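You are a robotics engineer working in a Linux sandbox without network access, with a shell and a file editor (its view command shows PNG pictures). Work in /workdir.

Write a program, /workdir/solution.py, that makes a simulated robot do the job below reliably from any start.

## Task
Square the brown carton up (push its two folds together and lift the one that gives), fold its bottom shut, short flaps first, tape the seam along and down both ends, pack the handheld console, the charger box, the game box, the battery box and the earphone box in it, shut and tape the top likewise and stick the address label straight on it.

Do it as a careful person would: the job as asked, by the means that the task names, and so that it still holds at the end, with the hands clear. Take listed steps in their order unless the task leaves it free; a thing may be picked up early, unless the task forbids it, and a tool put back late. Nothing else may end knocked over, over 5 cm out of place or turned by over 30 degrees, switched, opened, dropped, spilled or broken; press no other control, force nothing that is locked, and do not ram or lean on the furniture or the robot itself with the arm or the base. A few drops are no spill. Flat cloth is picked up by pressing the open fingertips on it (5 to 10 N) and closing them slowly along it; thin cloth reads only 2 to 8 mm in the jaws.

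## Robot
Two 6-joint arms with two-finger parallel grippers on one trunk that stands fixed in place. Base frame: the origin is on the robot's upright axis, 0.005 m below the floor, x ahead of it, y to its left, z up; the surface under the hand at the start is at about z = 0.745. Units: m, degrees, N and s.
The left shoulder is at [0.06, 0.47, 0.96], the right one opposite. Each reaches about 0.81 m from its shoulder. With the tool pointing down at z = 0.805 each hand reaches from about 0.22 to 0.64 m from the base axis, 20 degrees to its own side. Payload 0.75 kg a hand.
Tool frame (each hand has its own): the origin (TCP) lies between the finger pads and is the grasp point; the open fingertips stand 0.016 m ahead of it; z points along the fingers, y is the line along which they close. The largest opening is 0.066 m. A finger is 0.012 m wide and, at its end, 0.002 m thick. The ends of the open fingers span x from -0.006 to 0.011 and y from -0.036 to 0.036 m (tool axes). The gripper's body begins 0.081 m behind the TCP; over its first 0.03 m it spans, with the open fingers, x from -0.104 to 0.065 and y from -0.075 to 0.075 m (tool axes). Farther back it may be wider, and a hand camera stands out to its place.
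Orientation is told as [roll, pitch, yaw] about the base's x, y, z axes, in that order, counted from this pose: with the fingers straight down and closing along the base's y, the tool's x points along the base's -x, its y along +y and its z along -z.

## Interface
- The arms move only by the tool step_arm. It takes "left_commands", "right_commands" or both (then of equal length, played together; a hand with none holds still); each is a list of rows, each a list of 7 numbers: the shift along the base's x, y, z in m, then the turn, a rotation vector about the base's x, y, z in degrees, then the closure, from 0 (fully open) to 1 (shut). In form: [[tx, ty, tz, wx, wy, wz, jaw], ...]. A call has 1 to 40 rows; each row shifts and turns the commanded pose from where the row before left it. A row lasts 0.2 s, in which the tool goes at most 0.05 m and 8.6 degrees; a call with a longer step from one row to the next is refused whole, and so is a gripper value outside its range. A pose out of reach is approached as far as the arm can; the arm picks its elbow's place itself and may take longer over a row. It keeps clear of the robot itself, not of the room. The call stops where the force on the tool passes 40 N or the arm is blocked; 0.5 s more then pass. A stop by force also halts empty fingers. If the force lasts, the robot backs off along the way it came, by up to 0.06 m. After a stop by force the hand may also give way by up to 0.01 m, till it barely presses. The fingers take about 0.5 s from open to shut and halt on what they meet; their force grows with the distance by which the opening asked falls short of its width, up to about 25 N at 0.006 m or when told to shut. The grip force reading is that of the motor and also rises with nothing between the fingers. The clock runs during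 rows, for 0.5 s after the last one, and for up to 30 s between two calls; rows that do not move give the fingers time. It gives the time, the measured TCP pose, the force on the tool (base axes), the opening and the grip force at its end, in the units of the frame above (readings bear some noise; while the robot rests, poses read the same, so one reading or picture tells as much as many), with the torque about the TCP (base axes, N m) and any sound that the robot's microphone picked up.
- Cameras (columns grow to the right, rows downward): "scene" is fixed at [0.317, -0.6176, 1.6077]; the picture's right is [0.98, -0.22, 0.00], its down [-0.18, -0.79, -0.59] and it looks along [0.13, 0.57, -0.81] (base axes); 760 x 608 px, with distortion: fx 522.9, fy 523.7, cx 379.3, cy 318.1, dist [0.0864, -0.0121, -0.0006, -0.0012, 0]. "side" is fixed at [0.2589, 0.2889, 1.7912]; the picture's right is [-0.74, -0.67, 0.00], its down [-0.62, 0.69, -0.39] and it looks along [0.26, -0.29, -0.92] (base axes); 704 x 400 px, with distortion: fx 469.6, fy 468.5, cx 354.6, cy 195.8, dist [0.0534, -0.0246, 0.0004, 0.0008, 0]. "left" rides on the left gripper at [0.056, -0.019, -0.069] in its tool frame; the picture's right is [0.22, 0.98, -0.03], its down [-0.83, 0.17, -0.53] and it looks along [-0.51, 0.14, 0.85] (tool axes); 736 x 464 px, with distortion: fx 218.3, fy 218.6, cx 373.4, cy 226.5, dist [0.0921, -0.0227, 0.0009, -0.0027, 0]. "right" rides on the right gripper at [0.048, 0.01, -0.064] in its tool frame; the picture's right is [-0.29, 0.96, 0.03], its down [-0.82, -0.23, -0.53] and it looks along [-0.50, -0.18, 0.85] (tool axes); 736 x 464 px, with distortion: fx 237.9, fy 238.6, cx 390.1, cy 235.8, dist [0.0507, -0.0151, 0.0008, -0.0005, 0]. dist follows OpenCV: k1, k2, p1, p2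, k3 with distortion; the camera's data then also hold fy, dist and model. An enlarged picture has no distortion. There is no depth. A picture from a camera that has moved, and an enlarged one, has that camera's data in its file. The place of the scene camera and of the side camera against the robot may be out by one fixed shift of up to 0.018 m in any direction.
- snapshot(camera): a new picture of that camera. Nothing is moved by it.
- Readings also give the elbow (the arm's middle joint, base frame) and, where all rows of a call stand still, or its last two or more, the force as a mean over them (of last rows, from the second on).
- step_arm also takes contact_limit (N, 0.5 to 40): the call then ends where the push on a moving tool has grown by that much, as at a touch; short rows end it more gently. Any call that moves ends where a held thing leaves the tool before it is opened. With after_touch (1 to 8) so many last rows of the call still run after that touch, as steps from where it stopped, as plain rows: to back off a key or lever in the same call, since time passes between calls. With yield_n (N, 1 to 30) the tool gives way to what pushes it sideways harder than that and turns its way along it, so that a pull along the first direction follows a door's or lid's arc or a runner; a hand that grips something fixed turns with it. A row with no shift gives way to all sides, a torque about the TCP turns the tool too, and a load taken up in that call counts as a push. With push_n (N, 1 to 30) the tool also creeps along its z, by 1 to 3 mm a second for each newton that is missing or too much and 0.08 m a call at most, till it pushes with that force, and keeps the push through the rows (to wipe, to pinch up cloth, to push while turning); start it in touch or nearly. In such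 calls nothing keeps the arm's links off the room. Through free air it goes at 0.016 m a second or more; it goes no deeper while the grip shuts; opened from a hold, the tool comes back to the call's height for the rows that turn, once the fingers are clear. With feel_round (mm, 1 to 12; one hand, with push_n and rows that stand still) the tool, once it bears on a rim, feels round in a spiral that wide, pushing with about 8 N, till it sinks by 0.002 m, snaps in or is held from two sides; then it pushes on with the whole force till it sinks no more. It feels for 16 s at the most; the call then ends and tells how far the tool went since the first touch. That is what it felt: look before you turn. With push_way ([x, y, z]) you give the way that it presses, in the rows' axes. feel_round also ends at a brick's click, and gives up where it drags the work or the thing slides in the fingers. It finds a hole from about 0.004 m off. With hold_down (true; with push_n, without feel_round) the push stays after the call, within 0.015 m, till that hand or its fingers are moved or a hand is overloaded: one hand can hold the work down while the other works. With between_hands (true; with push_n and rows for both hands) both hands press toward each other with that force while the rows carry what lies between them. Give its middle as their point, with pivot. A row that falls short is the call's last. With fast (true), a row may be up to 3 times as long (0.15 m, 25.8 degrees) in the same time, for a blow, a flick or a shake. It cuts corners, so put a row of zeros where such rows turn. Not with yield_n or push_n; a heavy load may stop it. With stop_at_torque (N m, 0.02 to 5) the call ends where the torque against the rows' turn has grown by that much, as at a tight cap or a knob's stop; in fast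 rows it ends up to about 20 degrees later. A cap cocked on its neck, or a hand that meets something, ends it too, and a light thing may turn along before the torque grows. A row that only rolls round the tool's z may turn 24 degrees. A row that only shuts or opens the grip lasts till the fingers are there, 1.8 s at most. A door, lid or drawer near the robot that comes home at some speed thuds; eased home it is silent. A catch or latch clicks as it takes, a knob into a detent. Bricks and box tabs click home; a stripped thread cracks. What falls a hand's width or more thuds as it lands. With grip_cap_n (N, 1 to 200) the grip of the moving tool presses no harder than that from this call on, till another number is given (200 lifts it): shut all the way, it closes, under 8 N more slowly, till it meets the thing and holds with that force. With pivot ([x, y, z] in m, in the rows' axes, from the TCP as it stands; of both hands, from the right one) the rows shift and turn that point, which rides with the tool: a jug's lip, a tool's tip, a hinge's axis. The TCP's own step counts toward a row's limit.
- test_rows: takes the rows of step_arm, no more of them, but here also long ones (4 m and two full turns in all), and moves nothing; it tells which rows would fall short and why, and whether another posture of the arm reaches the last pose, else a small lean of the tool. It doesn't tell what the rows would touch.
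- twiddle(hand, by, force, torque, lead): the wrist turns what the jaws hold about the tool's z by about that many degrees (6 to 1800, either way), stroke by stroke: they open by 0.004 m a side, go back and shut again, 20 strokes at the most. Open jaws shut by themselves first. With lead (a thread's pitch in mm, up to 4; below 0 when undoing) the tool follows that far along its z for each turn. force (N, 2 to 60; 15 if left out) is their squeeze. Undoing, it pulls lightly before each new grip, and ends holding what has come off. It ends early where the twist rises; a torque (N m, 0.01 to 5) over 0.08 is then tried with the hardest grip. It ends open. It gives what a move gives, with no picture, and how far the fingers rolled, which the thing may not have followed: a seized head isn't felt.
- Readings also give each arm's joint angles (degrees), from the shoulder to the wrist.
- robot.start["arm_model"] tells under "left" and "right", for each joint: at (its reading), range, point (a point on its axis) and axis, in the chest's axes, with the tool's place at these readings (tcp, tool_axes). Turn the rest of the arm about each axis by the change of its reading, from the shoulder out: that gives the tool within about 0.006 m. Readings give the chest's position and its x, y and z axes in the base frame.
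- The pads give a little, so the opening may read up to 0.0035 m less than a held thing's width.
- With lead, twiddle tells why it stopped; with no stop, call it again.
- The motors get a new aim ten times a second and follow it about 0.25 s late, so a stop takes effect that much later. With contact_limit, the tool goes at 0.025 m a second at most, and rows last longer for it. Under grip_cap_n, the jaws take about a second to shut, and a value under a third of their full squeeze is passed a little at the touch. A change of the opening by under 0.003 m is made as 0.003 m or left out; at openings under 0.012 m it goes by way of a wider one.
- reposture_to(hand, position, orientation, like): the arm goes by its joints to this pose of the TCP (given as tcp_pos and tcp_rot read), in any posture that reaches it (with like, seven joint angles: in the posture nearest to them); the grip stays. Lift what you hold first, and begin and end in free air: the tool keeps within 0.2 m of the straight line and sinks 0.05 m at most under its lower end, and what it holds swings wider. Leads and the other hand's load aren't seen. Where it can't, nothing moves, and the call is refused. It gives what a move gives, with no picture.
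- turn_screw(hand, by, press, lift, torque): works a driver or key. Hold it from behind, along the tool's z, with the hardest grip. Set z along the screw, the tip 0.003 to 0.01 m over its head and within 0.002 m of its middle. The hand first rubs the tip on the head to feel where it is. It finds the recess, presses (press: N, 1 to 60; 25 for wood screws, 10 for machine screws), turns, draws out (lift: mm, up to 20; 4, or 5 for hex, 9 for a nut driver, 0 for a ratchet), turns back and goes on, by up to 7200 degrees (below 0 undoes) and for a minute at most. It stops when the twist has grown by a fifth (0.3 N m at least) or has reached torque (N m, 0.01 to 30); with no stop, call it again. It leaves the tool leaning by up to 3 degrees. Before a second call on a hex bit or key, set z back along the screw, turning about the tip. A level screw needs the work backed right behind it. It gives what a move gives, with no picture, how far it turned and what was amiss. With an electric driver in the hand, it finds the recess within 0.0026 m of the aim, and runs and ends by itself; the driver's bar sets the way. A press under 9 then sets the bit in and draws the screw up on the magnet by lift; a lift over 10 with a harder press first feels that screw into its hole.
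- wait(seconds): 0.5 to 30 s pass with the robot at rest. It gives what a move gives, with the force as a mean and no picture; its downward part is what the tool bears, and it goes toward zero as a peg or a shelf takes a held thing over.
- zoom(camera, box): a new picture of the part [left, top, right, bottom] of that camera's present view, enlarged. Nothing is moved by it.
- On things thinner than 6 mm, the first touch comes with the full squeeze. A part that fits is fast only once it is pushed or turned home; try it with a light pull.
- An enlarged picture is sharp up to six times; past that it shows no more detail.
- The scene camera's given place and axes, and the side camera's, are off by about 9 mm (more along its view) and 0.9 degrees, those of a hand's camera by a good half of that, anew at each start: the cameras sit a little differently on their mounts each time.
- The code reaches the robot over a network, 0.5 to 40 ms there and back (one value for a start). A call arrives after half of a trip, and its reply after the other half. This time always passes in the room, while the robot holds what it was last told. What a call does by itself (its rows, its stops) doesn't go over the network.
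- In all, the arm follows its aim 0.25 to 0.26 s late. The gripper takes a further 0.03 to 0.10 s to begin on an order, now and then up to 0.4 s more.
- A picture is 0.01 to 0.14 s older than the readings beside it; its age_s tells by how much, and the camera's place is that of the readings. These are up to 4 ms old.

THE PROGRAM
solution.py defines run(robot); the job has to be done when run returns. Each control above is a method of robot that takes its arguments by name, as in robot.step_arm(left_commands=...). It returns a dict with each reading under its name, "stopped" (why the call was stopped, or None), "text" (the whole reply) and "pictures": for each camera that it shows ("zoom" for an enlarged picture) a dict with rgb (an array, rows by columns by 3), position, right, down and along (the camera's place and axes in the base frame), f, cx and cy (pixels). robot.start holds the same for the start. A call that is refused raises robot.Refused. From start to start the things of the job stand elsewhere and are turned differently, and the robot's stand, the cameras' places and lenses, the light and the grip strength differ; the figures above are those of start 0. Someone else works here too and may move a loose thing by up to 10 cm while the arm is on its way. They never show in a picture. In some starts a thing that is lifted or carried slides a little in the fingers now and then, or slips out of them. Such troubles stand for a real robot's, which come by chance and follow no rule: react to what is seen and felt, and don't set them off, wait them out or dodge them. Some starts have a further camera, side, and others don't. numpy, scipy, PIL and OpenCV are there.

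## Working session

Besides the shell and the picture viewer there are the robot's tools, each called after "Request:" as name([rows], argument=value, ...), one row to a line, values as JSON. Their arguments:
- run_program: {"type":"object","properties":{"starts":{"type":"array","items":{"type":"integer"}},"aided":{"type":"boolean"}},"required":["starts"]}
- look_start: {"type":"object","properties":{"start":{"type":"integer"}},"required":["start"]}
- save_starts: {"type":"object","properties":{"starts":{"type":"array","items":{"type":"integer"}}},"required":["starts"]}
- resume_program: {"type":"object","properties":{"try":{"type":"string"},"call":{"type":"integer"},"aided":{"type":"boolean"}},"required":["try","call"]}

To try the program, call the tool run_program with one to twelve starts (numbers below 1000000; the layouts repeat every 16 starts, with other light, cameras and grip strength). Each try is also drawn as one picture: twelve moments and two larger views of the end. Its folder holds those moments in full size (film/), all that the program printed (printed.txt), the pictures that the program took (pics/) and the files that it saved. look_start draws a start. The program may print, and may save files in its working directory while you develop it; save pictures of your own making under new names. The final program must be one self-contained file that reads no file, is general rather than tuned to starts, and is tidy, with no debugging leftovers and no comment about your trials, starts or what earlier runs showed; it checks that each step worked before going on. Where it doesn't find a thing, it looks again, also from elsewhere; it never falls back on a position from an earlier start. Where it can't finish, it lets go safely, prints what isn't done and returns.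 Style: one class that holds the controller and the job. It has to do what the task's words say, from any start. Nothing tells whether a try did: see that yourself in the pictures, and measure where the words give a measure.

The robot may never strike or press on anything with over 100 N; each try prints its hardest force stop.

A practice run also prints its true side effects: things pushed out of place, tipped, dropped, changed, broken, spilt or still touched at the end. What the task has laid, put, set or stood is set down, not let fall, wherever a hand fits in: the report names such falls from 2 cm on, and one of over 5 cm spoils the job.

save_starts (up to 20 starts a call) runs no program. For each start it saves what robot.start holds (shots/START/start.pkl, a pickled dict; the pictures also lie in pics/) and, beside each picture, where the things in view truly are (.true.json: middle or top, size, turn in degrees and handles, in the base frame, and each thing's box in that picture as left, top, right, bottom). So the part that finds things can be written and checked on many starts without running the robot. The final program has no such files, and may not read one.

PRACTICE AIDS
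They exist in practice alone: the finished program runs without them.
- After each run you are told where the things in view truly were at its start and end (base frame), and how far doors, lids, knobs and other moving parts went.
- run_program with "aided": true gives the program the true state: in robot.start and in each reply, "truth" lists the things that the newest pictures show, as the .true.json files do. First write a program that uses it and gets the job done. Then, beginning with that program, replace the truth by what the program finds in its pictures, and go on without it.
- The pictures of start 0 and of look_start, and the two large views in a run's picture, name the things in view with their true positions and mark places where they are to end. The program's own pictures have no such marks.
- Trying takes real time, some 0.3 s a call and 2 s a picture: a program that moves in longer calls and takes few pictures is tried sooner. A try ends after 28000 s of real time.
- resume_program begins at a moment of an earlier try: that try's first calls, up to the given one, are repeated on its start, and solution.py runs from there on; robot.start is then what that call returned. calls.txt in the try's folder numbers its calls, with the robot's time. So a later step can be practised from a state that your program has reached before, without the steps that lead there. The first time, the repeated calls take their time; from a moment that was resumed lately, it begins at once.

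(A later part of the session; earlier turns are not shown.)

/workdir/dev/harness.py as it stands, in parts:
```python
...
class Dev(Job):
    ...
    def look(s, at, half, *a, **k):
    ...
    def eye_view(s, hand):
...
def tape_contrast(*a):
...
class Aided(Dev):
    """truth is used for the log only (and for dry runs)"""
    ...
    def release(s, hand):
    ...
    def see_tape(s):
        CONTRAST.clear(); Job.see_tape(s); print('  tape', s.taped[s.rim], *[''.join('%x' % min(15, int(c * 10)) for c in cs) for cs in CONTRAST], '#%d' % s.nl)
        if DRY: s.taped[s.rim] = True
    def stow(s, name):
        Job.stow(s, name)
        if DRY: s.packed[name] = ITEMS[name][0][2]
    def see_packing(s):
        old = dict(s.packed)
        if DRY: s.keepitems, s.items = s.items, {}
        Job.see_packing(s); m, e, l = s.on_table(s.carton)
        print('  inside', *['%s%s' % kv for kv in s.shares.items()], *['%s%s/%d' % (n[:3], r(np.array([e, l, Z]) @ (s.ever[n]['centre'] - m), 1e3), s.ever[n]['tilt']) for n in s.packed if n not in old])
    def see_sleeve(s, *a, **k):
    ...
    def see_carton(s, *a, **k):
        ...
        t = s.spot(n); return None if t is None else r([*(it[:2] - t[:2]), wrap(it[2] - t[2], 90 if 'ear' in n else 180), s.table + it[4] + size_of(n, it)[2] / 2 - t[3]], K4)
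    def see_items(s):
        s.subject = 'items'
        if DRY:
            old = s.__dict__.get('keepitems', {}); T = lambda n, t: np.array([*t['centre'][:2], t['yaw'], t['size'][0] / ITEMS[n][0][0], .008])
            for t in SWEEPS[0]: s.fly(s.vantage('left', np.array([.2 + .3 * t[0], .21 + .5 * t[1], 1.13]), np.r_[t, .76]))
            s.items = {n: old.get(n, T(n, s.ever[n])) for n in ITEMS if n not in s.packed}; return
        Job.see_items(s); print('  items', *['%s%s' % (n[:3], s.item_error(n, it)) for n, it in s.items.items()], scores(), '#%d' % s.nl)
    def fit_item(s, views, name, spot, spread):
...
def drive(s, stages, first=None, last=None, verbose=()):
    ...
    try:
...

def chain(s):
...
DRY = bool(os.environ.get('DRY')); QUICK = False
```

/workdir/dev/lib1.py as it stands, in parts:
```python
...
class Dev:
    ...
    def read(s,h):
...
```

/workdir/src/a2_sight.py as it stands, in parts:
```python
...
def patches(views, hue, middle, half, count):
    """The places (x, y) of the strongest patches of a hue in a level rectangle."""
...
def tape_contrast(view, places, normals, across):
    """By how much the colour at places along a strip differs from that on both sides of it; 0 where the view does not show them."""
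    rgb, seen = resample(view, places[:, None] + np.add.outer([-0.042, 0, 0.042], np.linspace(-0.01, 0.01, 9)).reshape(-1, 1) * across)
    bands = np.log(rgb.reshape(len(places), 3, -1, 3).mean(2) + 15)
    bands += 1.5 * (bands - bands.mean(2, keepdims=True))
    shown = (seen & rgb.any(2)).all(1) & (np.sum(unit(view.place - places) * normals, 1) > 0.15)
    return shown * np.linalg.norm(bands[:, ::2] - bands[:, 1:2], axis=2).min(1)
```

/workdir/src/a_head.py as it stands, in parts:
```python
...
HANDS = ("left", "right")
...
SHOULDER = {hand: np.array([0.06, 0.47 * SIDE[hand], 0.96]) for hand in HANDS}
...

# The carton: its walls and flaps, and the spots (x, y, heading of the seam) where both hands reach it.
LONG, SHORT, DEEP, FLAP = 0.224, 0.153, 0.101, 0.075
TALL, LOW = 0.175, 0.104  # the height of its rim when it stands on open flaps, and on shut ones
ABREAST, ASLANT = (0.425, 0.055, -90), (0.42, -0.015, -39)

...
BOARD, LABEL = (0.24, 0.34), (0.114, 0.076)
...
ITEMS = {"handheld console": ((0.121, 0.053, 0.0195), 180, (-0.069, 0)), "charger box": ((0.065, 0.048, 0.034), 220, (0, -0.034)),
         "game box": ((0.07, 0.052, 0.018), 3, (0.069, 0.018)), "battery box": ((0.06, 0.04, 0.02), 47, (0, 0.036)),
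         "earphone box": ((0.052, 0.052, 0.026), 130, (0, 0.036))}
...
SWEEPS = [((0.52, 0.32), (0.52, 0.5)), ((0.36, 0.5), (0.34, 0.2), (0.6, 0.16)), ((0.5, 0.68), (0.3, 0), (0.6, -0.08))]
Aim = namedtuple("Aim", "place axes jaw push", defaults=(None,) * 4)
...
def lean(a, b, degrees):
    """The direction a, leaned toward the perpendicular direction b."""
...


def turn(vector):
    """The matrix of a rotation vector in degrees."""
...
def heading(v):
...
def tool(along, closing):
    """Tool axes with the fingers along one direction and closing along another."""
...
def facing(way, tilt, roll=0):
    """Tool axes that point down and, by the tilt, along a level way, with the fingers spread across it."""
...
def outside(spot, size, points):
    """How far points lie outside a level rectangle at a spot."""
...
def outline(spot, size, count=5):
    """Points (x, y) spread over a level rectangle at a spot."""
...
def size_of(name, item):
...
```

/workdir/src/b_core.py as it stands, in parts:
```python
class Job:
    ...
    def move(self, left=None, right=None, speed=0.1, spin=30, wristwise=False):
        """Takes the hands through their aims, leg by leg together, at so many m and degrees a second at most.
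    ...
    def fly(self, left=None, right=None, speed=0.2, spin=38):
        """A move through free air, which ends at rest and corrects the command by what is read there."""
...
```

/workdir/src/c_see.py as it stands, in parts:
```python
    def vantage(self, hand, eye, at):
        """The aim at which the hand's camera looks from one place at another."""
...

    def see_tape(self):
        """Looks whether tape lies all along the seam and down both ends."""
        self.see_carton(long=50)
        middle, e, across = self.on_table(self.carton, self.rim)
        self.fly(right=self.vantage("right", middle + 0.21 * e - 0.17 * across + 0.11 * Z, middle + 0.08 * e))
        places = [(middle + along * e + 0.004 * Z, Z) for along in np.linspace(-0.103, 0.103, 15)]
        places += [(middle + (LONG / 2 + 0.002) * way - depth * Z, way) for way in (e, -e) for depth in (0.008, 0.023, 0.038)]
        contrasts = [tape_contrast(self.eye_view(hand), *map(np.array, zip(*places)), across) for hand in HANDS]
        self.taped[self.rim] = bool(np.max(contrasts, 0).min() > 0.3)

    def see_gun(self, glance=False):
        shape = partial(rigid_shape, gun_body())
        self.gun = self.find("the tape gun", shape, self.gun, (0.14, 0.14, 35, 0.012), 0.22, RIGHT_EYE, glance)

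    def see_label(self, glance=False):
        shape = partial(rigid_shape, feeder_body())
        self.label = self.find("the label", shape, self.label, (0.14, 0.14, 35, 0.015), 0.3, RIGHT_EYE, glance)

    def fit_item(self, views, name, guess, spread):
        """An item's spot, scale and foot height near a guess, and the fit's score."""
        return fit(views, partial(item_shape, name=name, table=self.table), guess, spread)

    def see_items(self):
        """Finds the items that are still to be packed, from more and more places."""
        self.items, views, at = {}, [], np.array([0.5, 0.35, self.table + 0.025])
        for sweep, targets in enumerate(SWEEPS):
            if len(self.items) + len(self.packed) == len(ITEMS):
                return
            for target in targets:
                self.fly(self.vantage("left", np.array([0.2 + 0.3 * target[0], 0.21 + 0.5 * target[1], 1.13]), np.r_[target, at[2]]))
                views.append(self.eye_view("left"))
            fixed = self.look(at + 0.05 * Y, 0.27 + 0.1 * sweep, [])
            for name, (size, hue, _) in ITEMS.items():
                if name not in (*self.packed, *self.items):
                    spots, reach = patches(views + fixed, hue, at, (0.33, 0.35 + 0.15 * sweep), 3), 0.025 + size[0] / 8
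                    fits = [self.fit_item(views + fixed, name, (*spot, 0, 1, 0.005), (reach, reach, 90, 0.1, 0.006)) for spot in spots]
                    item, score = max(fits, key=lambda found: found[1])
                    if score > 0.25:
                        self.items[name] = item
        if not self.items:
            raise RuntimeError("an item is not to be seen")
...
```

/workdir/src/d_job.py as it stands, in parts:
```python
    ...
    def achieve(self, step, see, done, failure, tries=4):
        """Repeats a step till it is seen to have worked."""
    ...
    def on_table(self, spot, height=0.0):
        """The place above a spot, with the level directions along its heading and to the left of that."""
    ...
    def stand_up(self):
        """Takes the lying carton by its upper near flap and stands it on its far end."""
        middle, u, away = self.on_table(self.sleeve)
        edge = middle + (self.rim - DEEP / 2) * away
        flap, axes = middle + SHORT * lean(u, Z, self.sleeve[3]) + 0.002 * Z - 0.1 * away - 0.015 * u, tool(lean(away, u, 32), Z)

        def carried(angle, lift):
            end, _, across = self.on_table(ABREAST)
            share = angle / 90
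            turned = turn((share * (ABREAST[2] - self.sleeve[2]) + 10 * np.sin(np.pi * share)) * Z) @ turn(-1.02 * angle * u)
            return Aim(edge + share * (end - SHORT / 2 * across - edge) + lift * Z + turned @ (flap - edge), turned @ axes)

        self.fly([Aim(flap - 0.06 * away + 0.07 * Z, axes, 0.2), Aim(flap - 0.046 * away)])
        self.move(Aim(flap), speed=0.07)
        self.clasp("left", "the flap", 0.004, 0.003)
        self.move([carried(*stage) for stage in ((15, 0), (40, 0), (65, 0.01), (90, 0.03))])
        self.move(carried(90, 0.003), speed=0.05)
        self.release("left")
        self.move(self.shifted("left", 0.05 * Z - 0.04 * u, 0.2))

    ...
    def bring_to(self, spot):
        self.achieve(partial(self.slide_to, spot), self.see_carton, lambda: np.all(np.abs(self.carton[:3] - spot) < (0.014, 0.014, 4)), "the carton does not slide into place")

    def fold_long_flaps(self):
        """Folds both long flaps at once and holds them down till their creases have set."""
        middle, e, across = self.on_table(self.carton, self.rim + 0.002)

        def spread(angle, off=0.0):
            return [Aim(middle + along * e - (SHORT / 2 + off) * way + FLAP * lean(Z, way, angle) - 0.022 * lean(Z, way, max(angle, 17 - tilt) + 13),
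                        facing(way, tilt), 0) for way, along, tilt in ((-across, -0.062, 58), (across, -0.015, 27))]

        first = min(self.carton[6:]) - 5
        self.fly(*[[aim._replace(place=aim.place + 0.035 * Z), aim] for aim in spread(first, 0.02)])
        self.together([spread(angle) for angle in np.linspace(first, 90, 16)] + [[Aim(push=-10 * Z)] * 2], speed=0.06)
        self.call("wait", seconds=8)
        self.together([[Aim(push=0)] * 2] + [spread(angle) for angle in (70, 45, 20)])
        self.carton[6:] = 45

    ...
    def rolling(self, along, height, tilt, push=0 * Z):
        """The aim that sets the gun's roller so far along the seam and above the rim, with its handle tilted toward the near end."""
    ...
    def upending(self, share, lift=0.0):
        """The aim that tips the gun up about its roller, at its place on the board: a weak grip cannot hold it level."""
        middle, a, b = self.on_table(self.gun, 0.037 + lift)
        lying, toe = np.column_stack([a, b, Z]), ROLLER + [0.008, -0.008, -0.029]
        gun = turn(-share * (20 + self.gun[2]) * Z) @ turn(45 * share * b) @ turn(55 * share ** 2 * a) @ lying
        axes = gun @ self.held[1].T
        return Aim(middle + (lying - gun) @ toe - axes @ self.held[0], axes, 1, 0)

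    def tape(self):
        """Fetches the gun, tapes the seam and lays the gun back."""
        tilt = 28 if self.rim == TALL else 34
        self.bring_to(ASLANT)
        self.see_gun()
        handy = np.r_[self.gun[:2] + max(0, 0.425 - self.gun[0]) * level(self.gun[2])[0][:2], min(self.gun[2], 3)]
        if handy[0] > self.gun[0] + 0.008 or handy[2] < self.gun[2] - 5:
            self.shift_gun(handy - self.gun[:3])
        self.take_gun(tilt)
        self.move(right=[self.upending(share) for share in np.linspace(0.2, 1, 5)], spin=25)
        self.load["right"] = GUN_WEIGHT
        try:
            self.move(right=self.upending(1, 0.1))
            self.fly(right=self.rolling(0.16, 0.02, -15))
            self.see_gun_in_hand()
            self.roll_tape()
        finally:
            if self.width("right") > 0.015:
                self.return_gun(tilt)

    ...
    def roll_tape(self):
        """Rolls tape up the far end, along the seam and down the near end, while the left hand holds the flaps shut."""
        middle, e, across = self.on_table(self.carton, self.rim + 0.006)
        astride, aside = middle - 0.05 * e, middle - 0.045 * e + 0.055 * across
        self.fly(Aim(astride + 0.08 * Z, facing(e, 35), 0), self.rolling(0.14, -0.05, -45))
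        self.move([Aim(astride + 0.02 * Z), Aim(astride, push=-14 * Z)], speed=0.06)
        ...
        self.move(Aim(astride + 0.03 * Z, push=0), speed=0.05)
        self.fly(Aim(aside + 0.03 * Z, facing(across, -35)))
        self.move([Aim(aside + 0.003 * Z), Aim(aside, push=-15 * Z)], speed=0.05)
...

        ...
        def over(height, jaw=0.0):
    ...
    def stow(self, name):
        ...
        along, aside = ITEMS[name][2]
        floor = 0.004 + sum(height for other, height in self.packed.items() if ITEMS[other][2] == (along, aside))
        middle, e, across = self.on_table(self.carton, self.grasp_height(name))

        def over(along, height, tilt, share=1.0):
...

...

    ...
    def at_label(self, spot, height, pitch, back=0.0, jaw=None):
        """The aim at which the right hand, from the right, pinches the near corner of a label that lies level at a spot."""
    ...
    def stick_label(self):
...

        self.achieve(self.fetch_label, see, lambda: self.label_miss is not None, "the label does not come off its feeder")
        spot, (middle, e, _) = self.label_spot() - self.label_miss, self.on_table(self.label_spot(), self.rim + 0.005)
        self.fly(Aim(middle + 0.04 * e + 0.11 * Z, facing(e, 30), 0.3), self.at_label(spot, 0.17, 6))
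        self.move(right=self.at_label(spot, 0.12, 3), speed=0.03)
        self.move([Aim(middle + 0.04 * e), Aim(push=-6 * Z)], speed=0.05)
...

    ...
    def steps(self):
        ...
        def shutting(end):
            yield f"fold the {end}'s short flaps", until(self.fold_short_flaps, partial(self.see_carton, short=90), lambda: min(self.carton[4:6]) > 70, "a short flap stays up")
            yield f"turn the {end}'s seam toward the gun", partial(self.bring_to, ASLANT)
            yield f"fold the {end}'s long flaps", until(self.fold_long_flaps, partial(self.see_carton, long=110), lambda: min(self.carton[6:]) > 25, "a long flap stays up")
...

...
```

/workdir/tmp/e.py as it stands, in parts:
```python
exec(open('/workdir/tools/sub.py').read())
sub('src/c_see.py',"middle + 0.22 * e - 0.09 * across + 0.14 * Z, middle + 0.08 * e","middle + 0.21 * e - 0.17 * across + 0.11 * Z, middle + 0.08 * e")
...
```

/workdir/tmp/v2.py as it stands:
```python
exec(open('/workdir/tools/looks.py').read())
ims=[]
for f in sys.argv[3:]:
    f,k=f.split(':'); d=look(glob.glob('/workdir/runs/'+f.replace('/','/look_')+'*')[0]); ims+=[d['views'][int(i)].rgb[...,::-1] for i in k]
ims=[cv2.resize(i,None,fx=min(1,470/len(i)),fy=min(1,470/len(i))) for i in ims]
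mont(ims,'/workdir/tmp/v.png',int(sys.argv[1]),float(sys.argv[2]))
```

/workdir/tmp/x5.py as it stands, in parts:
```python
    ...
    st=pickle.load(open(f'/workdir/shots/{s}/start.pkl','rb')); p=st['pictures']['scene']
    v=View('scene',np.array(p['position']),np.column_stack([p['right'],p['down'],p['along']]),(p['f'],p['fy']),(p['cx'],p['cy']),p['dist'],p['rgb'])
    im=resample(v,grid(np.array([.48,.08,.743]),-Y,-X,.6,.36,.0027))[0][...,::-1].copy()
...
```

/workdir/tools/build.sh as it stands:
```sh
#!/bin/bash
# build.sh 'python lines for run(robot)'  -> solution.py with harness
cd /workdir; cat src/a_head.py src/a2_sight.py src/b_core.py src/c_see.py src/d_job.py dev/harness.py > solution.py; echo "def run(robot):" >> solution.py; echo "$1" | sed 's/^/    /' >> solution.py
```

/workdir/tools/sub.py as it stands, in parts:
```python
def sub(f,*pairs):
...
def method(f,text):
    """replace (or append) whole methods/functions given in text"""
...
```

View /workdir/tmp/v.png

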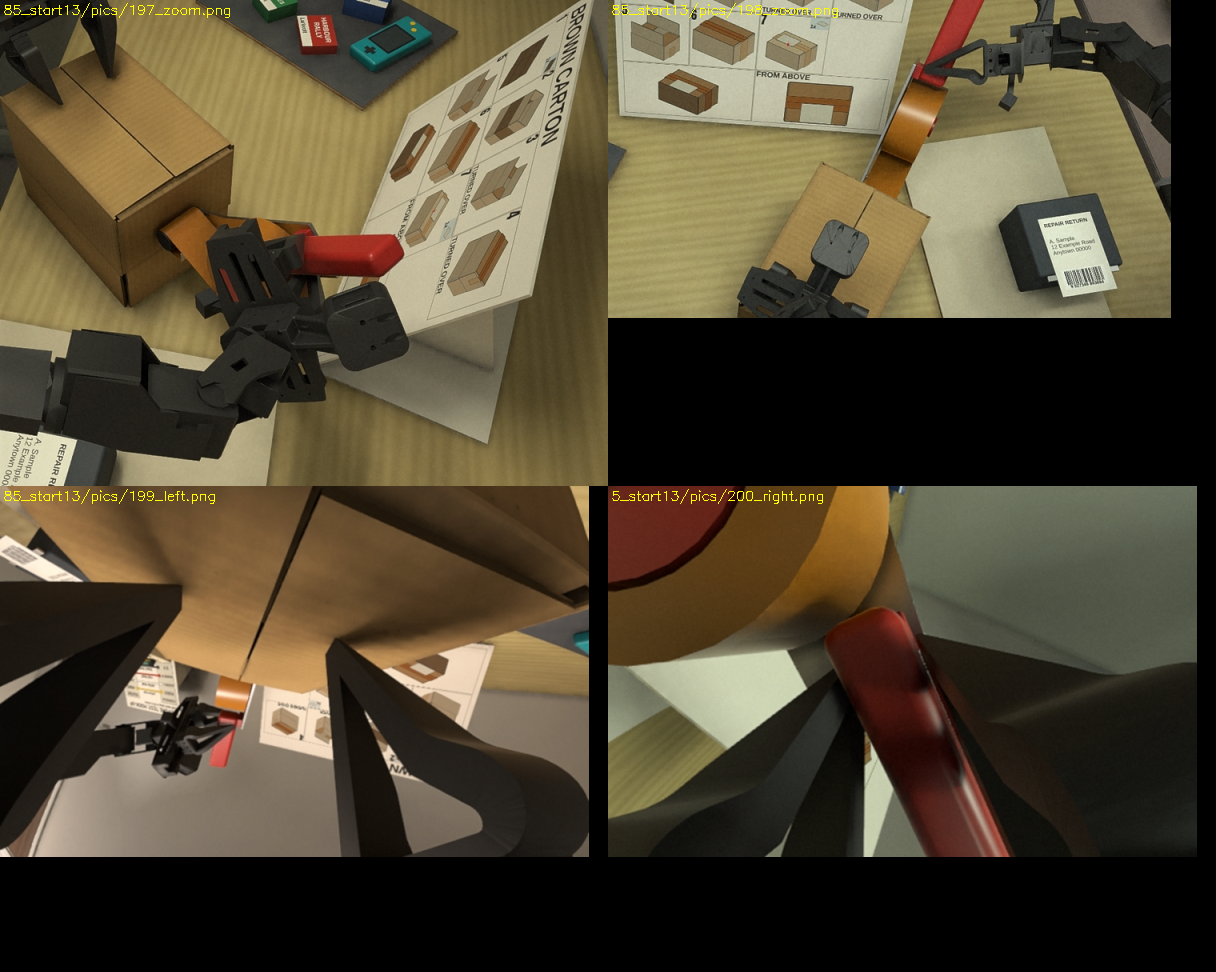

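```bash
cd /workdir && sed -i "s/p\['dist'\]/[float(k) for k in p['dist']]/" tmp/x5.py && python3 tmp/x5.py 1 2 4 6 12 11 || rm tmp/v.png
```

```text
(no output)
```

View /workdir/tmp/v.png

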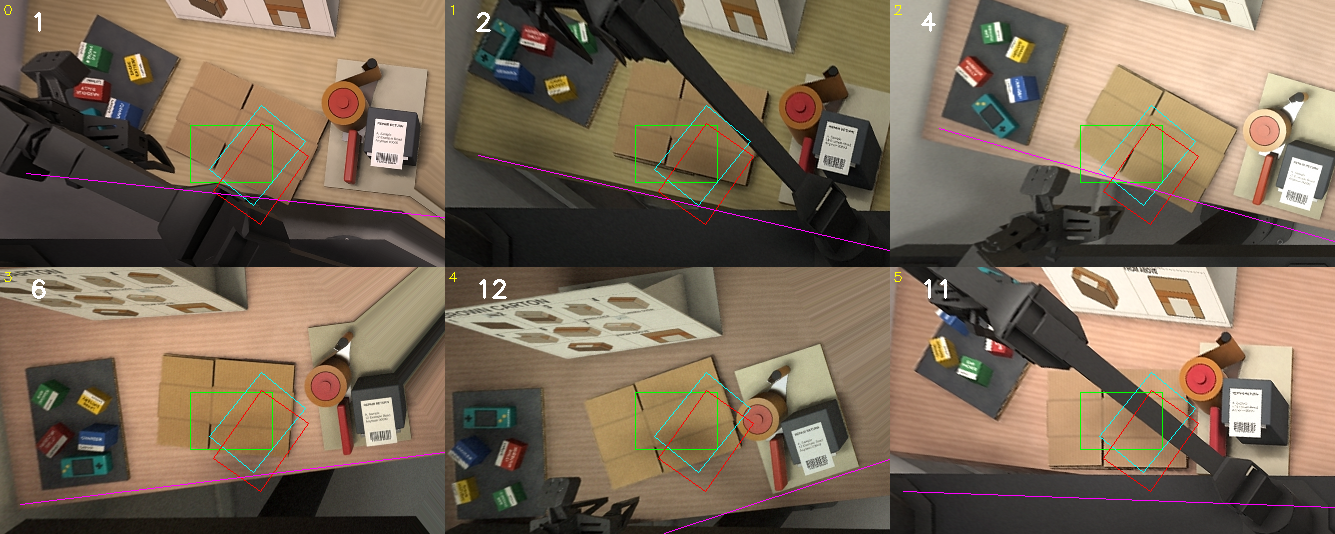

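```bash
cd /workdir && cat > tmp/ed.py <<'EOF'
exec(open('/workdir/tools/sub.py').read())
sub('src/a_head.py','and the spots (x, y, heading of the seam) where both hands reach it.','and the spot (x, y, heading of the seam) where both hands reach it best.',
 'ABREAST, ASLANT = (0.425, 0.055, -90), (0.42, -0.015, -39)','ABREAST = (0.425, 0.055, -90)')
sub('src/d_job.py','        self.bring_to(ASLANT)\n','        self.bring_to(self.aslant())\n','partial(self.bring_to, ASLANT)','lambda: self.bring_to(self.aslant())',
'(0.014, 0.014, 4)','(0.011, 0.011, 3.5)',
'''    def fold_long_flaps(self):''','''    def aslant(self):
        """The spot for taping: clear of the gun's board and of the robot's bench, and so near that the right shoulder can lift the gun at both ends."""
        for y in np.arange(0.402, 0.5, 0.003):
            reach = np.array([np.sqrt(max(0.3 ** 2, 0.535 ** 2 - y ** 2)), y])
            spot = np.r_[SHOULDER["right"][:2] + reach, heading(reach) - 90]
            if outside(self.boards[0], BOARD, outline(spot, (LONG, SHORT))).min() > 0.02:
                break
        return spot

    def fold_long_flaps(self):''',
'self.fly(right=self.rolling(0.16, 0.02, -15))','self.fly(right=self.rolling(0.15, 0.03, -12))')
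EOF
python3 tmp/ed.py; tools/build.sh "s=Aided(robot); drive(s,chain(s),None,None,()); builtins.print(s.aslant())"; for s in 13 4 12; do echo "--- $s"; python3 tools/dry2.py $s | grep -Ev "^(table|square|stand|short|splay|items|tidy|t )" | cut -c1-460; done
```

```text
--- 13
[  0.376  -0.038 -36.15 ]
open 10:rT117@100% 11:rT110@56% lz=46@12 rq3=51@12
slide1 
long1 gap=29@45
tape1 54:rbodyC5@29% 60:rT108@25% 61:rT109@100% 62:rT108@3% 68f:lfingC0@2% 73:rT109@100% 74:rT107@11% 76:rT107@10% 79f:lfingC9@7% 81:rbodyC4@72% rq5=18@52 gap=41@67
flip 88:rbodyC1@80% 94:rbodyG7@74% lq5=18@100 lz=35@97
pack lq3=44@189 llim=8@174
slide3 lz=43@203
long2 rq5=17@206 gap=29@207
tape2 222:rT112@25% 223:rT110@100% 224:rT109@3% 230f:lfingC0@2% 235:rT109@100% 236:rT109@11% 238:rT107@10% 241f:lfingC9@7% rq5=16@231 rz=36@237 gap=39@229
label lq3=45@260 rz=-38@263 gap=41@261
--- 4
!! label 262 the left hand cannot get to [ 0.42 -0.11  0.96]
[[-50, 27, 55, -11, 87, 30], [-52, 31, 50, -8, 86, 23], [-54, 36, 45, -5, 85, 16], [-55, 40, 39, -2, 84, 9], [-57, 45, 32, 1, 83, 2], [-59, 50, 25, 4, 82, -5], [-60, 57, 15, 7, 81, -12], [-61, 64, 11, 10, 80, -19], [-61, 60, 11, 10, 80, -19], [-61, 60, 11, 10, 80, -19]]
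!! label 283 the left hand cannot get to [ 0.43 -0.12  0.92]
[[-61, 64, 26, 11, 63, -22], [-61, 65, 20, 10, 67, -21], [-61, 67, 11, 10, 74, -20], [-61, 65, 11, 10, 75, -20], [-61, 65, 11, 10, 75, -20]]
[  0.413  -0.068 -41.288]
open 13:rT110@100% 14:rT105@56% lz=46@15
slide1 
long1 lq3=33@47 gap=29@48
tape1 63:rT108@25% 64:rT110@100% 65:rT108@3% 71f:lfingC0@2% 76:rT109@100% 77:rT107@11% 79:rT107@10% 82f:lfingC9@7% lq3=25@71 rq5=20@73 rlim=6@57 gap=41@70
flip 91:rbodyC0@61% lq5=19@103 lz=40@100
pack lq3=43@189 llim=8@170
slide3 
long2 lq3=41@209 llim=6@209 rq5=19@210 gap=29@210
tape2 225:rT111@25% 226:rT110@100% 227:rT109@3% 233f:lfingC0@2% 238:rT109@100% 239:rT109@11% 241:rT107@10% 244f:lfingC9@7% lq3=41@233 rq5=17@235 rlim=8@219 rz=41@240 gap=39@232
label lq3=11@262 llim=1@283 rz=7@267 gap=39@262
--- 12
[  0.36   -0.005 -32.829]
open 13:rT127@100% 14:rT111@56% lz=46@15 rq3=51@15
slide1 
long1 gap=29@48
tape1 66:rbodyC11@30% 72:rT111@25% 73:rT113@100% 74:rT111@3% 80f:lfingC0@2% 85:rT112@100% 86:rT111@11% 88:rT110@10% 91f:lfingC9@7% 93:rbodyC11@72% rq5=20@78 rz=44@64 gap=41@79
flip 106:rbodyG7@39% lq5=18@112 lz=36@109
pack lq3=44@189 lq5=21@182 llim=8@174 lz=15@168
slide3 lq5=19@203 lz=44@203
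long2 rq5=19@206 gap=29@207
tape2 222:rT115@25% 223:rT113@100% 224:rT112@3% 230f:lfingC0@2% 235:rT113@100% 236:rT112@11% 238:rT111@10% 241f:lfingC9@7% rq5=17@228 rz=5@214 gap=39@229
label rz=-38@262 gap=41@261
```

```bash
cd /workdir && python3 tools/dry2.py 13 54 206 231 | grep -E "^[0-9]+ right" | cut -c1-100
```

```text
54 right [  36   24  120  -47   20 -103] [ 0.443 -0.26   0.773] [ 0.348 -0.263  0.966]
54 right [  35   24  116  -30   24 -118] [ 0.446 -0.254  0.785] [ 0.363 -0.258  0.984]
54 right [  34   23  112  -19   30 -127] [ 0.45  -0.249  0.797] [ 0.379 -0.253  1.001]
54 right [  31   23  105   -5   38 -137] [ 0.459 -0.242  0.818] [ 0.408 -0.259  1.027]
54 right [  28   23  100    5   44 -142] [ 0.469 -0.238  0.837] [ 0.434 -0.271  1.047]
54 right [  25   24   96   13   48 -145] [ 0.48  -0.235  0.853] [ 0.454 -0.288  1.061]
54 right [  22   24   94   20   51 -146] [ 0.49  -0.235  0.867] [ 0.47  -0.306  1.069]
54 right [  19   24   93   27   53 -147] [ 0.501 -0.237  0.878] [ 0.482 -0.327  1.073]
54 right [  16   25   92   34   54 -147] [ 0.511 -0.238  0.89 ] [ 0.491 -0.347  1.075]
54 right [  13   24   93   43   53 -148] [ 0.522 -0.244  0.899] [ 0.492 -0.37   1.071]
54 right [  10   24   95   52   52 -149] [ 0.532 -0.249  0.908] [ 0.491 -0.391  1.065]
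54 right [   9   24   96   56   51 -150] [ 0.537 -0.252  0.913] [ 0.489 -0.4    1.062]
206 right [ 48   6  85   2  91 -20] [ 0.314 -0.179  1.03 ] [ 0.323 -0.178  1.245]
206 right [ 49   4  91   1  83 -17] [ 0.308 -0.178  1.014] [ 0.307 -0.185  1.229]
206 right [ 50   1  98   1  76 -14] [ 0.303 -0.176  0.998] [ 0.292 -0.192  1.213]
206 right [ 51  -1 104   0  69 -11] [ 0.297 -0.174  0.982] [ 0.277 -0.2    1.196]
206 right [ 52  -3 109  -1  62  -9] [ 0.292 -0.173  0.967] [ 0.263 -0.207  1.178]
206 right [ 53  -4 115  -1  54  -6] [ 0.286 -0.171  0.951] [ 0.25  -0.215  1.159]
206 right [ 54  -5 120  -2  47  -3] [ 0.281 -0.17   0.935] [ 0.237 -0.222  1.14 ]
206 right [ 55  -6 125  -2  40   0] [ 0.275 -0.168  0.92 ] [ 0.226 -0.23   1.12 ]
206 right [ 56  -6 129  -3  33   3] [ 0.27  -0.167  0.904] [ 0.216 -0.237  1.1  ]
206 right [ 57  -5 133  -3  25   6] [ 0.264 -0.165  0.888] [ 0.207 -0.244  1.08 ]
206 right [ 57  -3 134  -4  21   7] [ 0.264 -0.165  0.871] [ 0.206 -0.244  1.063]
206 right [ 57   0 136  -5  17   7] [ 0.264 -0.165  0.853] [ 0.207 -0.244  1.045]
206 right [ 57   0 136  -5  17   7] [ 0.264 -0.165  0.853] [ 0.207 -0.244  1.045]
206 right [ 57   0 136  -5  17   7] [ 0.264 -0.165  0.853] [ 0.207 -0.244  1.045]
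```

```bash
cd /workdir && awk '/== flip/,0' runs/084_start6/log.txt | grep -Ev "^   [0-9]+ [lr] |File|!!" | sed 's/  */ /g; s/, /,/g' | cut -c1-170; python3 tmp/v2.py 2 0.8 084_start6/028:0 084_start6/030:0 084_start6/034:0 084_start6/036:0
```

```text
== flip call 195 t 337 cpu 27
 carton [422,53,-89,-2,90,85,70,71] err [3,-1,0,-2,0,-5,-21,-19] [0.24] #21
 lies [466,54,-91,90] err [3,-1,-1,1] [0.25,0.1,0.08] #22
 clasp the flap [4.0,2.4]
 stands [431,56,-90,0,0,3,-2,5] err [1,0,0,0,0,3,-1,4] [0.09,0.22,0.2] #23
== splay call 225 t 397 cpu 30
 carton [432,52,-97,0,0,3,-66,-64] err [2,1,0,-1,0,3,0,1] [0.27] #24
== items call 234 t 423 cpu 31
 items han[2,4,0,-2] cha[2,0,0,1] gam[2,-2,-1,1] bat[2,-1,0,0] ear[2,-1,0,0] [0.31,0.4,0.57,0.55,0.57,0.56] #27
== pack call 240 t 428 cpu 32
 item handheld console [313,452,-85,100,7] [2,-2,1,-2] [0.56]
 clasp the handheld console [52.9,53.0]
 carton [432,51,-96,0,1,2,-65,-63] err [2,1,0,-1,0,2,1,2] [0.28] #29
 items cha[1,0,0,1] gam[2,-2,0,1] bat[2,-1,0,0] ear[2,-1,0,0] [0.57,0.55,0.58,0.56] #33
 inside han0.26 cha0.01 gam0.03 bat0.09 ear0.0 han[-70,-3,17]/0
 item charger box [392,410,85,101,10] [1,-1,0,2] [0.7]
 clasp the charger box [48.4,47.8]
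 carton [431,50,-97,1,1,4,-65,-62] err [1,-1,-1,1,0,4,1,3] [0.27] #35
 items cha[1,1,0,0] gam[2,-2,0,0] bat[2,-1,0,0] ear[2,-1,-1,0] [0.29,0.55,0.58,0.56] #39
 inside han0.27 cha0.03 gam0.03 bat0.1 ear0.0
 drag charger box [ 0.399 0.055 -7.156] [ 0.437 0.272 -7.156]
 MISHAP 290 the arms were stopped: stopped in row 5 (left hand): the force on the tool passed its limit at 58 N (the readings are from after the stop); the commanded pose
 carton [438,-60,-83,0,7,2,-66,-65] err [2,0,0,-1,-1,2,0,0] [0.25] #40
RuntimeError: the left hand cannot get to [ 0.43 -0.01 0.97]
```

View /workdir/tmp/v.png

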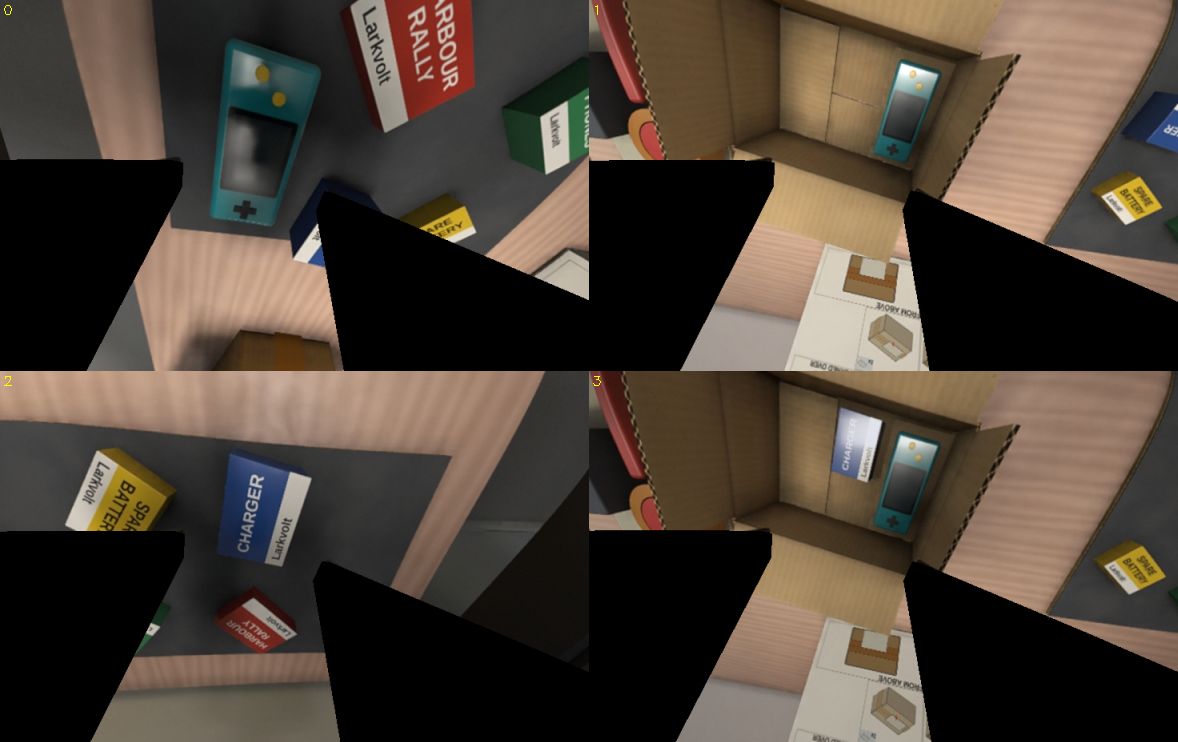

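```bash
cd /workdir && cat > tmp/ed.py <<'EOF'
exec(open('/workdir/tools/sub.py').read())
method('src/c_see.py','''    def see_tape(self):
        """Looks whether tape lies all along the seam and down both ends."""
        self.see_carton(long=50)
        middle, e, across = self.on_table(self.carton, self.rim)
        self.fly(self.vantage("left", middle - 0.23 * e + 0.06 * across + 0.17 * Z, middle + 0.06 * e),
                 self.vantage("right", middle + 0.24 * e - 0.08 * across + 0.12 * Z, middle + 0.04 * e))
        places = [(middle + along * e + 0.004 * Z, Z) for along in np.linspace(-0.103, 0.103, 15)]
        places += [(middle + (LONG / 2 + 0.002) * way - depth * Z, way) for way in (e, -e) for depth in (0.008, 0.023, 0.038)]
        contrasts = [tape_contrast(self.eye_view(hand), *map(np.array, zip(*places)), across) for hand in HANDS]
        self.taped[self.rim] = bool(np.nanmin(np.fmax(*contrasts)) > 0.2)

    def see_items(self, *views):
        """Finds the items not yet known to be packed, by their colours or where they were last, from more and more places."""
        last, self.items, views, at = self.items, {}, list(views), np.array([0.5, 0.35, self.table + 0.025])
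        for sweep, targets in enumerate(SWEEPS):
            for target in targets:
                self.fly(self.vantage("left", np.array([0.2 + 0.3 * target[0], 0.21 + 0.5 * target[1], 1.13]), np.r_[target, at[2]]))
                views.append(self.eye_view("left"))
            fixed = self.look(at + 0.05 * Y, 0.27 + 0.1 * sweep, [])
            for name, (size, hue, _) in ITEMS.items():
                if name not in (*self.packed, *self.items):
                    spots, reach = patches(views + fixed, hue, at, (0.33, 0.35 + 0.15 * sweep), 3), 0.025 + size[0] / 8
                    fits = [self.fit_item(views + fixed, name, (*spot, 0, 1, 0.005), (reach, reach, 90, 0.1, 0.006)) for spot in spots]
                    fits += [self.fit_item(views[:1], name, last[name], (0.025, 0.025, 25, 0.02, 0.005))] if name in last and self.in_carton(last[name]) else []
                    item, score = max(fits, key=lambda found: found[1])
                    if score > 0.25:
                        (self.packed if self.in_carton(item) else self.items)[name] = item
            if len(self.items) + len(self.packed) == len(ITEMS):
                return
        self.packed.update({name: item for name, item in last.items() if self.in_carton(item) and name not in (*self.packed, *self.items)})
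        if not self.items and len(self.packed) < len(ITEMS):
            raise RuntimeError("an item is not to be seen")

    def see_packing(self):
        """Finds the carton, which items are in it, and where the others are."""
        self.see_carton()
        middle, e, _ = self.on_table(self.carton, 0.23)
        self.fly(Aim(middle - 0.05 * e, tool(lean(-Z, e, 14), -e), 0))
        self.see_items(self.eye_view("left"))
''')
sub('src/c_see.py','    def see_items(','''    def in_carton(self, item):
        return self.upright and outside(self.carton, (LONG, SHORT), item) < 0

    def see_items(''')
sub('src/a2_sight.py','0 where the view does not show them','NaN where the view does not show them',
'    shown = (seen & rgb.any(2)).all(1)','    shown = (seen & rgb.any(2) & (rgb[..., 1] < 245)).all(1)',
'    return shown * np.linalg.norm(bands[:, ::2] - bands[:, 1:2], axis=2).min(1)','    return np.where(shown, np.linalg.norm(bands[:, ::2] - bands[:, 1:2], axis=2).min(1), np.nan)')
sub('src/d_job.py','sum(height for other, height in self.packed.items() if','sum(size_of(other, item)[2] for other, item in self.packed.items() if',
'''        self.release("left")
        self.move(way_in[::-1])''','''        self.items[name][[0, 1, 2, 4]] = *over(along, 0, 0).place[:2], self.carton[2] + 90, floor + 0.002
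        self.release("left")
        self.move(way_in[::-1])''',
'turn(-share * (20 + self.gun[2]) * Z)','turn(-share ** 2 * (20 + self.gun[2]) * Z)',
'self.fly(Aim(aside + 0.03 * Z, facing(across, -35)))','self.fly(Aim(aside + 0.03 * Z, facing(lean(across, -e, 25), -35), 0.4))',
'middle - 0.045 * e + 0.055 * across','middle - 0.045 * e + 0.057 * across',
'''        self.achieve(self.fetch_label,''','''        self.bring_to((0.45, 0.02, -24))
        self.achieve(self.fetch_label,''')
sub('dev/harness.py',"min(15, int(c * 10)) for c in cs","min(15, int(c * 10)) if c == c else '.' for c in cs",
"        if DRY: s.packed[name] = ITEMS[name][0][2]\n","        if DRY: s.packed[name] = s.items[name]\n",
"*['%s%s' % kv for kv in s.shares.items()], ","","def see_items(s):","def see_items(s, *a):","Job.see_items(s);","Job.see_items(s, *a);")
EOF
python3 tmp/ed.py; tools/build.sh "s=Aided(robot); drive(s,chain(s),None,None,()); builtins.print(s.aslant())"; for s in 13 4 12 6 0; do echo "--- $s"; T=11.2 python3 tools/dry2.py $s | grep -Ev "^(table|square|stand|short|splay|items|tidy|pack|t )| $" | sed -E 's/ gap=[0-9@]*//; s/[0-9]+f:lfingC[09]@[27]%//g' | cut -c1-300; done
```

```text
--- 13
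!! label 250 the right hand cannot get to [ 0.53 -0.05  0.83]
[[23, 55, 58, 48, 82, -53], [24, 54, 58, 47, 82, -51], [25, 54, 58, 46, 83, -48], [25, 55, 58, 51, 79, -58], [24, 57, 58, 58, 77, -70], [23, 60, 58, 68, 76, -87], [23, 69, 44, 71, 80, -88], [23, 84, 11, 69, 86, -73], [24, 84, 11, 69, 88, -73], [23, 84, 11, 69, 89, -73], [23, 84, 11, 69, 89, -73]]
!! label 251 the right hand cannot get to [ 0.53 -0.06  0.95]
[[23, 84, 11, 69, 89, -73], [23, 86, 11, 69, 90, -71], [23, 91, 11, 69, 92, -68], [23, 77, 11, 69, 93, -65], [22, 80, 11, 69, 94, -63], [22, 72, 11, 69, 94, -63], [22, 72, 11, 69, 94, -63]]
!! label 260 the right hand cannot get to [ 0.38 -0.01  0.92]
[[-20, -2, 123, 58, 84, -32], [-16, -2, 123, 62, 80, -31], [-9, -1, 123, 70, 71, -28], [-1, 2, 121, 77, 62, -26], [5, 3, 126, 91, 59, -35], [12, 4, 130, 106, 56, -43], [21, 6, 132, 120, 53, -52], [30, 8, 131, 134, 50, -61], [39, 11, 129, 149, 47, -70], [47, 14, 125, 163, 45, -79], [54, 18, 120, 178,
[  0.376  -0.038 -36.15 ]
open 10:rT117@100% lz=46@12 rq3=51@12
long1
tape1 68f:lfingC0@9%  rq3=47@86 rq5=18@52
flip 88:rbodyC1@80% 94:rbodyG7@74% lq5=18@100 lz=35@97 rq3=47@87
slide3 lz=43@203
long2 rq5=17@206
tape2 222:rT112@25% 230f:lfingC0@9%  rq5=16@231 rz=36@237
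label 250:rbodyG1@49% 251f:rbodyG0@20%,rfingC0@20% lq3=44@262 lz=43@249 rq3=11@250 rlim=-23@251 rz=-19@251
--- 4
!! label 253 the right hand cannot get to [ 0.53 -0.05  0.83]
[[18, 54, 58, 48, 82, -53], [19, 54, 58, 47, 82, -50], [20, 54, 58, 46, 83, -48], [20, 55, 58, 51, 80, -57], [20, 56, 58, 58, 77, -69], [20, 59, 58, 67, 76, -85], [21, 68, 44, 71, 79, -88], [23, 84, 11, 69, 87, -72], [24, 84, 11, 69, 88, -73], [24, 84, 11, 69, 88, -73], [23, 83, 11, 69, 90, -73]]
!! label 254 the right hand cannot get to [ 0.53 -0.06  0.95]
[[23, 83, 11, 69, 90, -73], [23, 86, 11, 69, 91, -70], [23, 91, 11, 69, 92, -68], [23, 76, 11, 69, 93, -65], [22, 81, 11, 69, 94, -62], [22, 72, 11, 69, 94, -62], [22, 72, 11, 69, 94, -62]]
[  0.413  -0.068 -41.288]
open lz=46@15
long1 lq3=33@47
tape1 71f:lfingC0@9%  rq3=38@89 rq5=20@73 rlim=6@57
flip 91:rbodyC0@61% lq5=19@103 lz=40@100 rq3=39@90
long2 lq3=41@209 llim=6@209 rq5=19@210
tape2 233f:lfingC0@9%  rq5=17@235 rlim=8@219 rz=41@240
label 254f:rfingC0@7% lq3=43@265 rq3=11@253 rlim=-23@254 rz=-22@254
--- 12
!! tape1 98 the right hand cannot get to [ 0.47 -0.14  0.99]
[[45, 7, 81, 9, 93, -35], [42, 12, 76, 11, 96, -41], [40, 16, 71, 13, 99, -48], [38, 21, 66, 16, 101, -54], [36, 26, 60, 18, 104, -61], [34, 31, 54, 20, 106, -67], [32, 36, 47, 22, 109, -74], [31, 42, 39, 25, 111, -80], [30, 47, 30, 27, 114, -87], [29, 54, 19, 29, 116, -93], [29, 54, 19, 29, 116, -9
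!! label 250 the right hand cannot get to [ 0.53 -0.05  0.83]
[[26, 55, 58, 52, 78, -60], [28, 55, 58, 51, 79, -57], [29, 55, 58, 50, 79, -54], [27, 56, 58, 56, 77, -65], [26, 58, 58, 63, 75, -78], [24, 62, 57, 74, 76, -94], [24, 70, 40, 71, 80, -86], [24, 84, 11, 69, 86, -73], [24, 84, 11, 69, 88, -73], [23, 84, 11, 69, 89, -73], [23, 84, 11, 69, 89, -73]]
!! label 251 the right hand cannot get to [ 0.53 -0.06  0.95]
[[23, 84, 11, 69, 89, -73], [23, 86, 11, 69, 90, -71], [23, 91, 11, 69, 92, -68], [23, 77, 11, 69, 93, -65], [22, 80, 11, 69, 94, -63], [22, 72, 11, 69, 94, -63], [22, 72, 11, 69, 94, -63]]
!! label 260 the right hand cannot get to [ 0.38 -0.01  0.92]
[[-16, 5, 114, 53, 94, -36], [-14, 3, 116, 58, 87, -34], [-8, 2, 120, 67, 75, -30], [-1, 2, 121, 77, 62, -25], [5, 3, 126, 91, 59, -34], [12, 4, 130, 106, 56, -43], [21, 6, 132, 120, 53, -52], [30, 8, 131, 134, 50, -61], [39, 11, 129, 149, 47, -70], [47, 14, 125, 163, 44, -79], [54, 18, 120, 178, 41
[  0.36   -0.005 -32.829]
open 13:rT127@100% lz=46@15 rq3=51@15
long1
tape1 73:rT113@100% 80f:lfingC0@9% 85:rT112@100%  rq3=19@98 rq5=20@78 rlim=7@98 rz=44@64
flip 106:rbodyG7@39% lq5=18@112 lz=36@109 rq3=21@99 rlim=8@99
slide3 lq5=19@203 lz=44@203
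long2 rq5=19@206
tape2 222:rT115@25% 223:rT113@100% 224:rT112@3% 230f:lfingC0@9% 235:rT113@100% 236:rT112@11%  rq3=43@248 rq5=17@228 rz=5@214
label 250:rbodyG1@50% 251f:rbodyG0@40%,rfingC0@20%,rfingG7@40% lq3=44@262 lq5=21@249 lz=44@249 rq3=11@250 rlim=-23@251 rz=-20@251
--- 6
!! label 238 the right hand cannot get to [ 0.53 -0.05  0.82]
[[25, 55, 58, 48, 82, -53], [26, 55, 58, 47, 82, -51], [27, 55, 58, 46, 82, -49], [26, 56, 58, 51, 79, -59], [25, 58, 58, 58, 77, -71], [24, 60, 58, 66, 75, -84], [23, 66, 50, 72, 78, -91], [24, 77, 26, 70, 83, -80], [24, 84, 11, 69, 88, -73], [24, 84, 11, 69, 88, -73], [23, 84, 11, 69, 89, -74]]
!! label 239 the right hand cannot get to [ 0.53 -0.06  0.94]
[[23, 84, 11, 69, 89, -74], [23, 86, 11, 69, 90, -71], [23, 92, 11, 69, 91, -69], [23, 79, 11, 69, 93, -66], [22, 78, 11, 69, 94, -63], [22, 73, 11, 69, 94, -63], [22, 73, 11, 69, 94, -63]]
!! label 248 the right hand cannot get to [ 0.38 -0.01  0.92]
[[-16, 7, 112, 58, 86, -31], [-13, 5, 115, 63, 80, -30], [-6, 3, 120, 73, 68, -28], [1, 3, 124, 85, 60, -31], [8, 4, 129, 99, 58, -40], [17, 6, 131, 113, 55, -49], [26, 8, 132, 128, 52, -58], [34, 10, 131, 142, 49, -66], [43, 13, 128, 156, 47, -75], [51, 17, 123, 170, 44, -84], [54, 21, 120, 178, 46
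[  0.363  -0.029 -34.483]
open 10:rT124@100% 11:rT115@56% lz=46@12 rq3=51@12
long1
tape1 52:rbodyC8@30% 68f:lfingC0@9%  84:rbodyC8@36% rq3=47@86 rq5=16@52
flip 88:rbodyC2@84% lq5=18@100 lz=30@97 rq3=48@87
slide3 lq5=20@191 lz=38@191
long2 rq5=16@194
tape2 210:rT112@25% 218f:lfingC0@9%  rq5=15@219 rz=31@225
label 238:rbodyG0@59% 239f:rbodyG0@13%,rfingC0@13% lq3=45@250 lq5=21@237 lz=38@237 rq3=11@238 rlim=-24@239 rz=-17@239
--- 0
!! label 259 the right hand cannot get to [ 0.53 -0.05  0.83]
[[18, 54, 58, 48, 82, -53], [19, 54, 58, 47, 82, -51], [20, 54, 58, 46, 83, -48], [20, 55, 58, 51, 80, -58], [20, 57, 58, 58, 77, -69], [20, 60, 58, 68, 76, -86], [21, 68, 44, 71, 79, -88], [23, 84, 11, 69, 86, -72], [24, 84, 11, 69, 88, -73], [24, 84, 11, 69, 88, -73], [23, 84, 11, 69, 89, -73]]
!! label 260 the right hand cannot get to [ 0.53 -0.06  0.95]
[[23, 84, 11, 69, 89, -73], [23, 86, 11, 69, 91, -71], [23, 91, 11, 69, 92, -68], [23, 77, 11, 69, 93, -65], [22, 80, 11, 69, 94, -63], [22, 72, 11, 69, 94, -63], [22, 72, 11, 69, 94, -63]]
[  0.413  -0.068 -41.288]
open lz=46@12
long1 lq3=34@44
tape1 77f:lfingC0@9%  rq3=41@95 rq5=19@63 rlim=8@63 rz=43@93
flip 97:rbodyC0@61% lq5=19@109 lz=38@108 rq3=41@96
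long2 lq3=41@215 llim=6@215 rq5=18@215
tape2 223:rbodyF11@100% 224:rbodyF11@6% 231:rT112@25% 239f:lfingC0@9%  253:rbodyF11@100% 254:rbodyF11@8% rq5=16@237 rz=1@254
label 260f:rfingC0@20% lq3=44@272 rq3=11@259 rlim=-23@260 rz=-20@260
```

```bash
cd /workdir && cat > tmp/ed.py <<'EOF'
exec(open('/workdir/tools/sub.py').read())
sub('src/c_see.py','middle + 0.24 * e - 0.08 * across + 0.12 * Z','middle + 0.23 * e - 0.105 * across + 0.1 * Z')
sub('src/d_job.py','(0.45, 0.02, -24)','(0.432, -0.003, -42)','np.arange(0.402, 0.5','np.arange(0.414, 0.5','self.at_label(spot, 0.12, 3)','self.at_label(spot, 0.12, 6)')
EOF
python3 tmp/ed.py; cat > tools/dd.sh <<'EOF'
#!/bin/bash
# dd.sh 'stage regex' starts... : dry runs, chosen stages only
cd /workdir; P=$1; shift; tools/build.sh "s=Aided(robot); drive(s,chain(s),None,None,[n for n,_ in chain(s)][2:])"
for s in "$@"; do T=${T:-11.2} python3 tools/dry2.py $s | grep -E "^($P|!!|.*Error)" | sed -E 's/ gap=[0-9@]*//; s/[0-9]+f:lfingC[09]@[279]%//g; s/ +/ /g' | grep -Ev "^[a-z0-9]+ ?$" | sed "s/^/$s: /" | cut -c1-220; done
EOF
chmod +x tools/dd.sh; tools/dd.sh 'long|tape|label' 13 4 12 6 0
```

```text
13: tape1 rq5=18@52
13: long2 rq5=17@206
13: tape2 222:rT112@25% rq5=16@231 rz=36@237
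13: label lq3=49@264 lz=43@249 rq5=21@284 rz=22@266
4: tape1 rq5=20@73 rlim=6@57
4: long2 rq5=19@210
4: tape2 rq5=17@235 rlim=8@219 rz=41@240
4: label lq3=48@267 rq5=20@287 rz=27@269
12: tape1 73:rT113@100% 85:rT112@100% rq3=51@98 rq5=20@78 rz=44@64
12: long2 rq5=19@206
12: tape2 222:rT115@25% 223:rT113@100% 224:rT112@3% 235:rT113@100% 236:rT112@11% rq5=17@228 rz=5@214
12: label lq3=49@264 lq5=21@249 lz=44@249 rq5=21@284 rz=23@266
6: tape1 52:rbodyC8@30% 84:rbodyC8@36% rq5=16@52
6: long2 rq5=16@194
6: tape2 210:rT112@25% rq5=15@219 rz=31@225
6: label lq3=50@252 lq5=21@237 lz=38@237 rq5=20@272 rz=17@254
0: !! label 269 the right hand cannot get to [ 0.36 -0.01 0.93]
0: tape1 rq5=19@63 rlim=8@63 rz=43@93
0: long2 rq5=18@215
0: tape2 223:rbodyF11@100% 224:rbodyF11@6% 231:rT112@25% 253:rbodyF11@100% 254:rbodyF11@8% rq5=16@237 rz=1@254
0: label lq3=48@271 rlim=-3@274 rz=28@275
```

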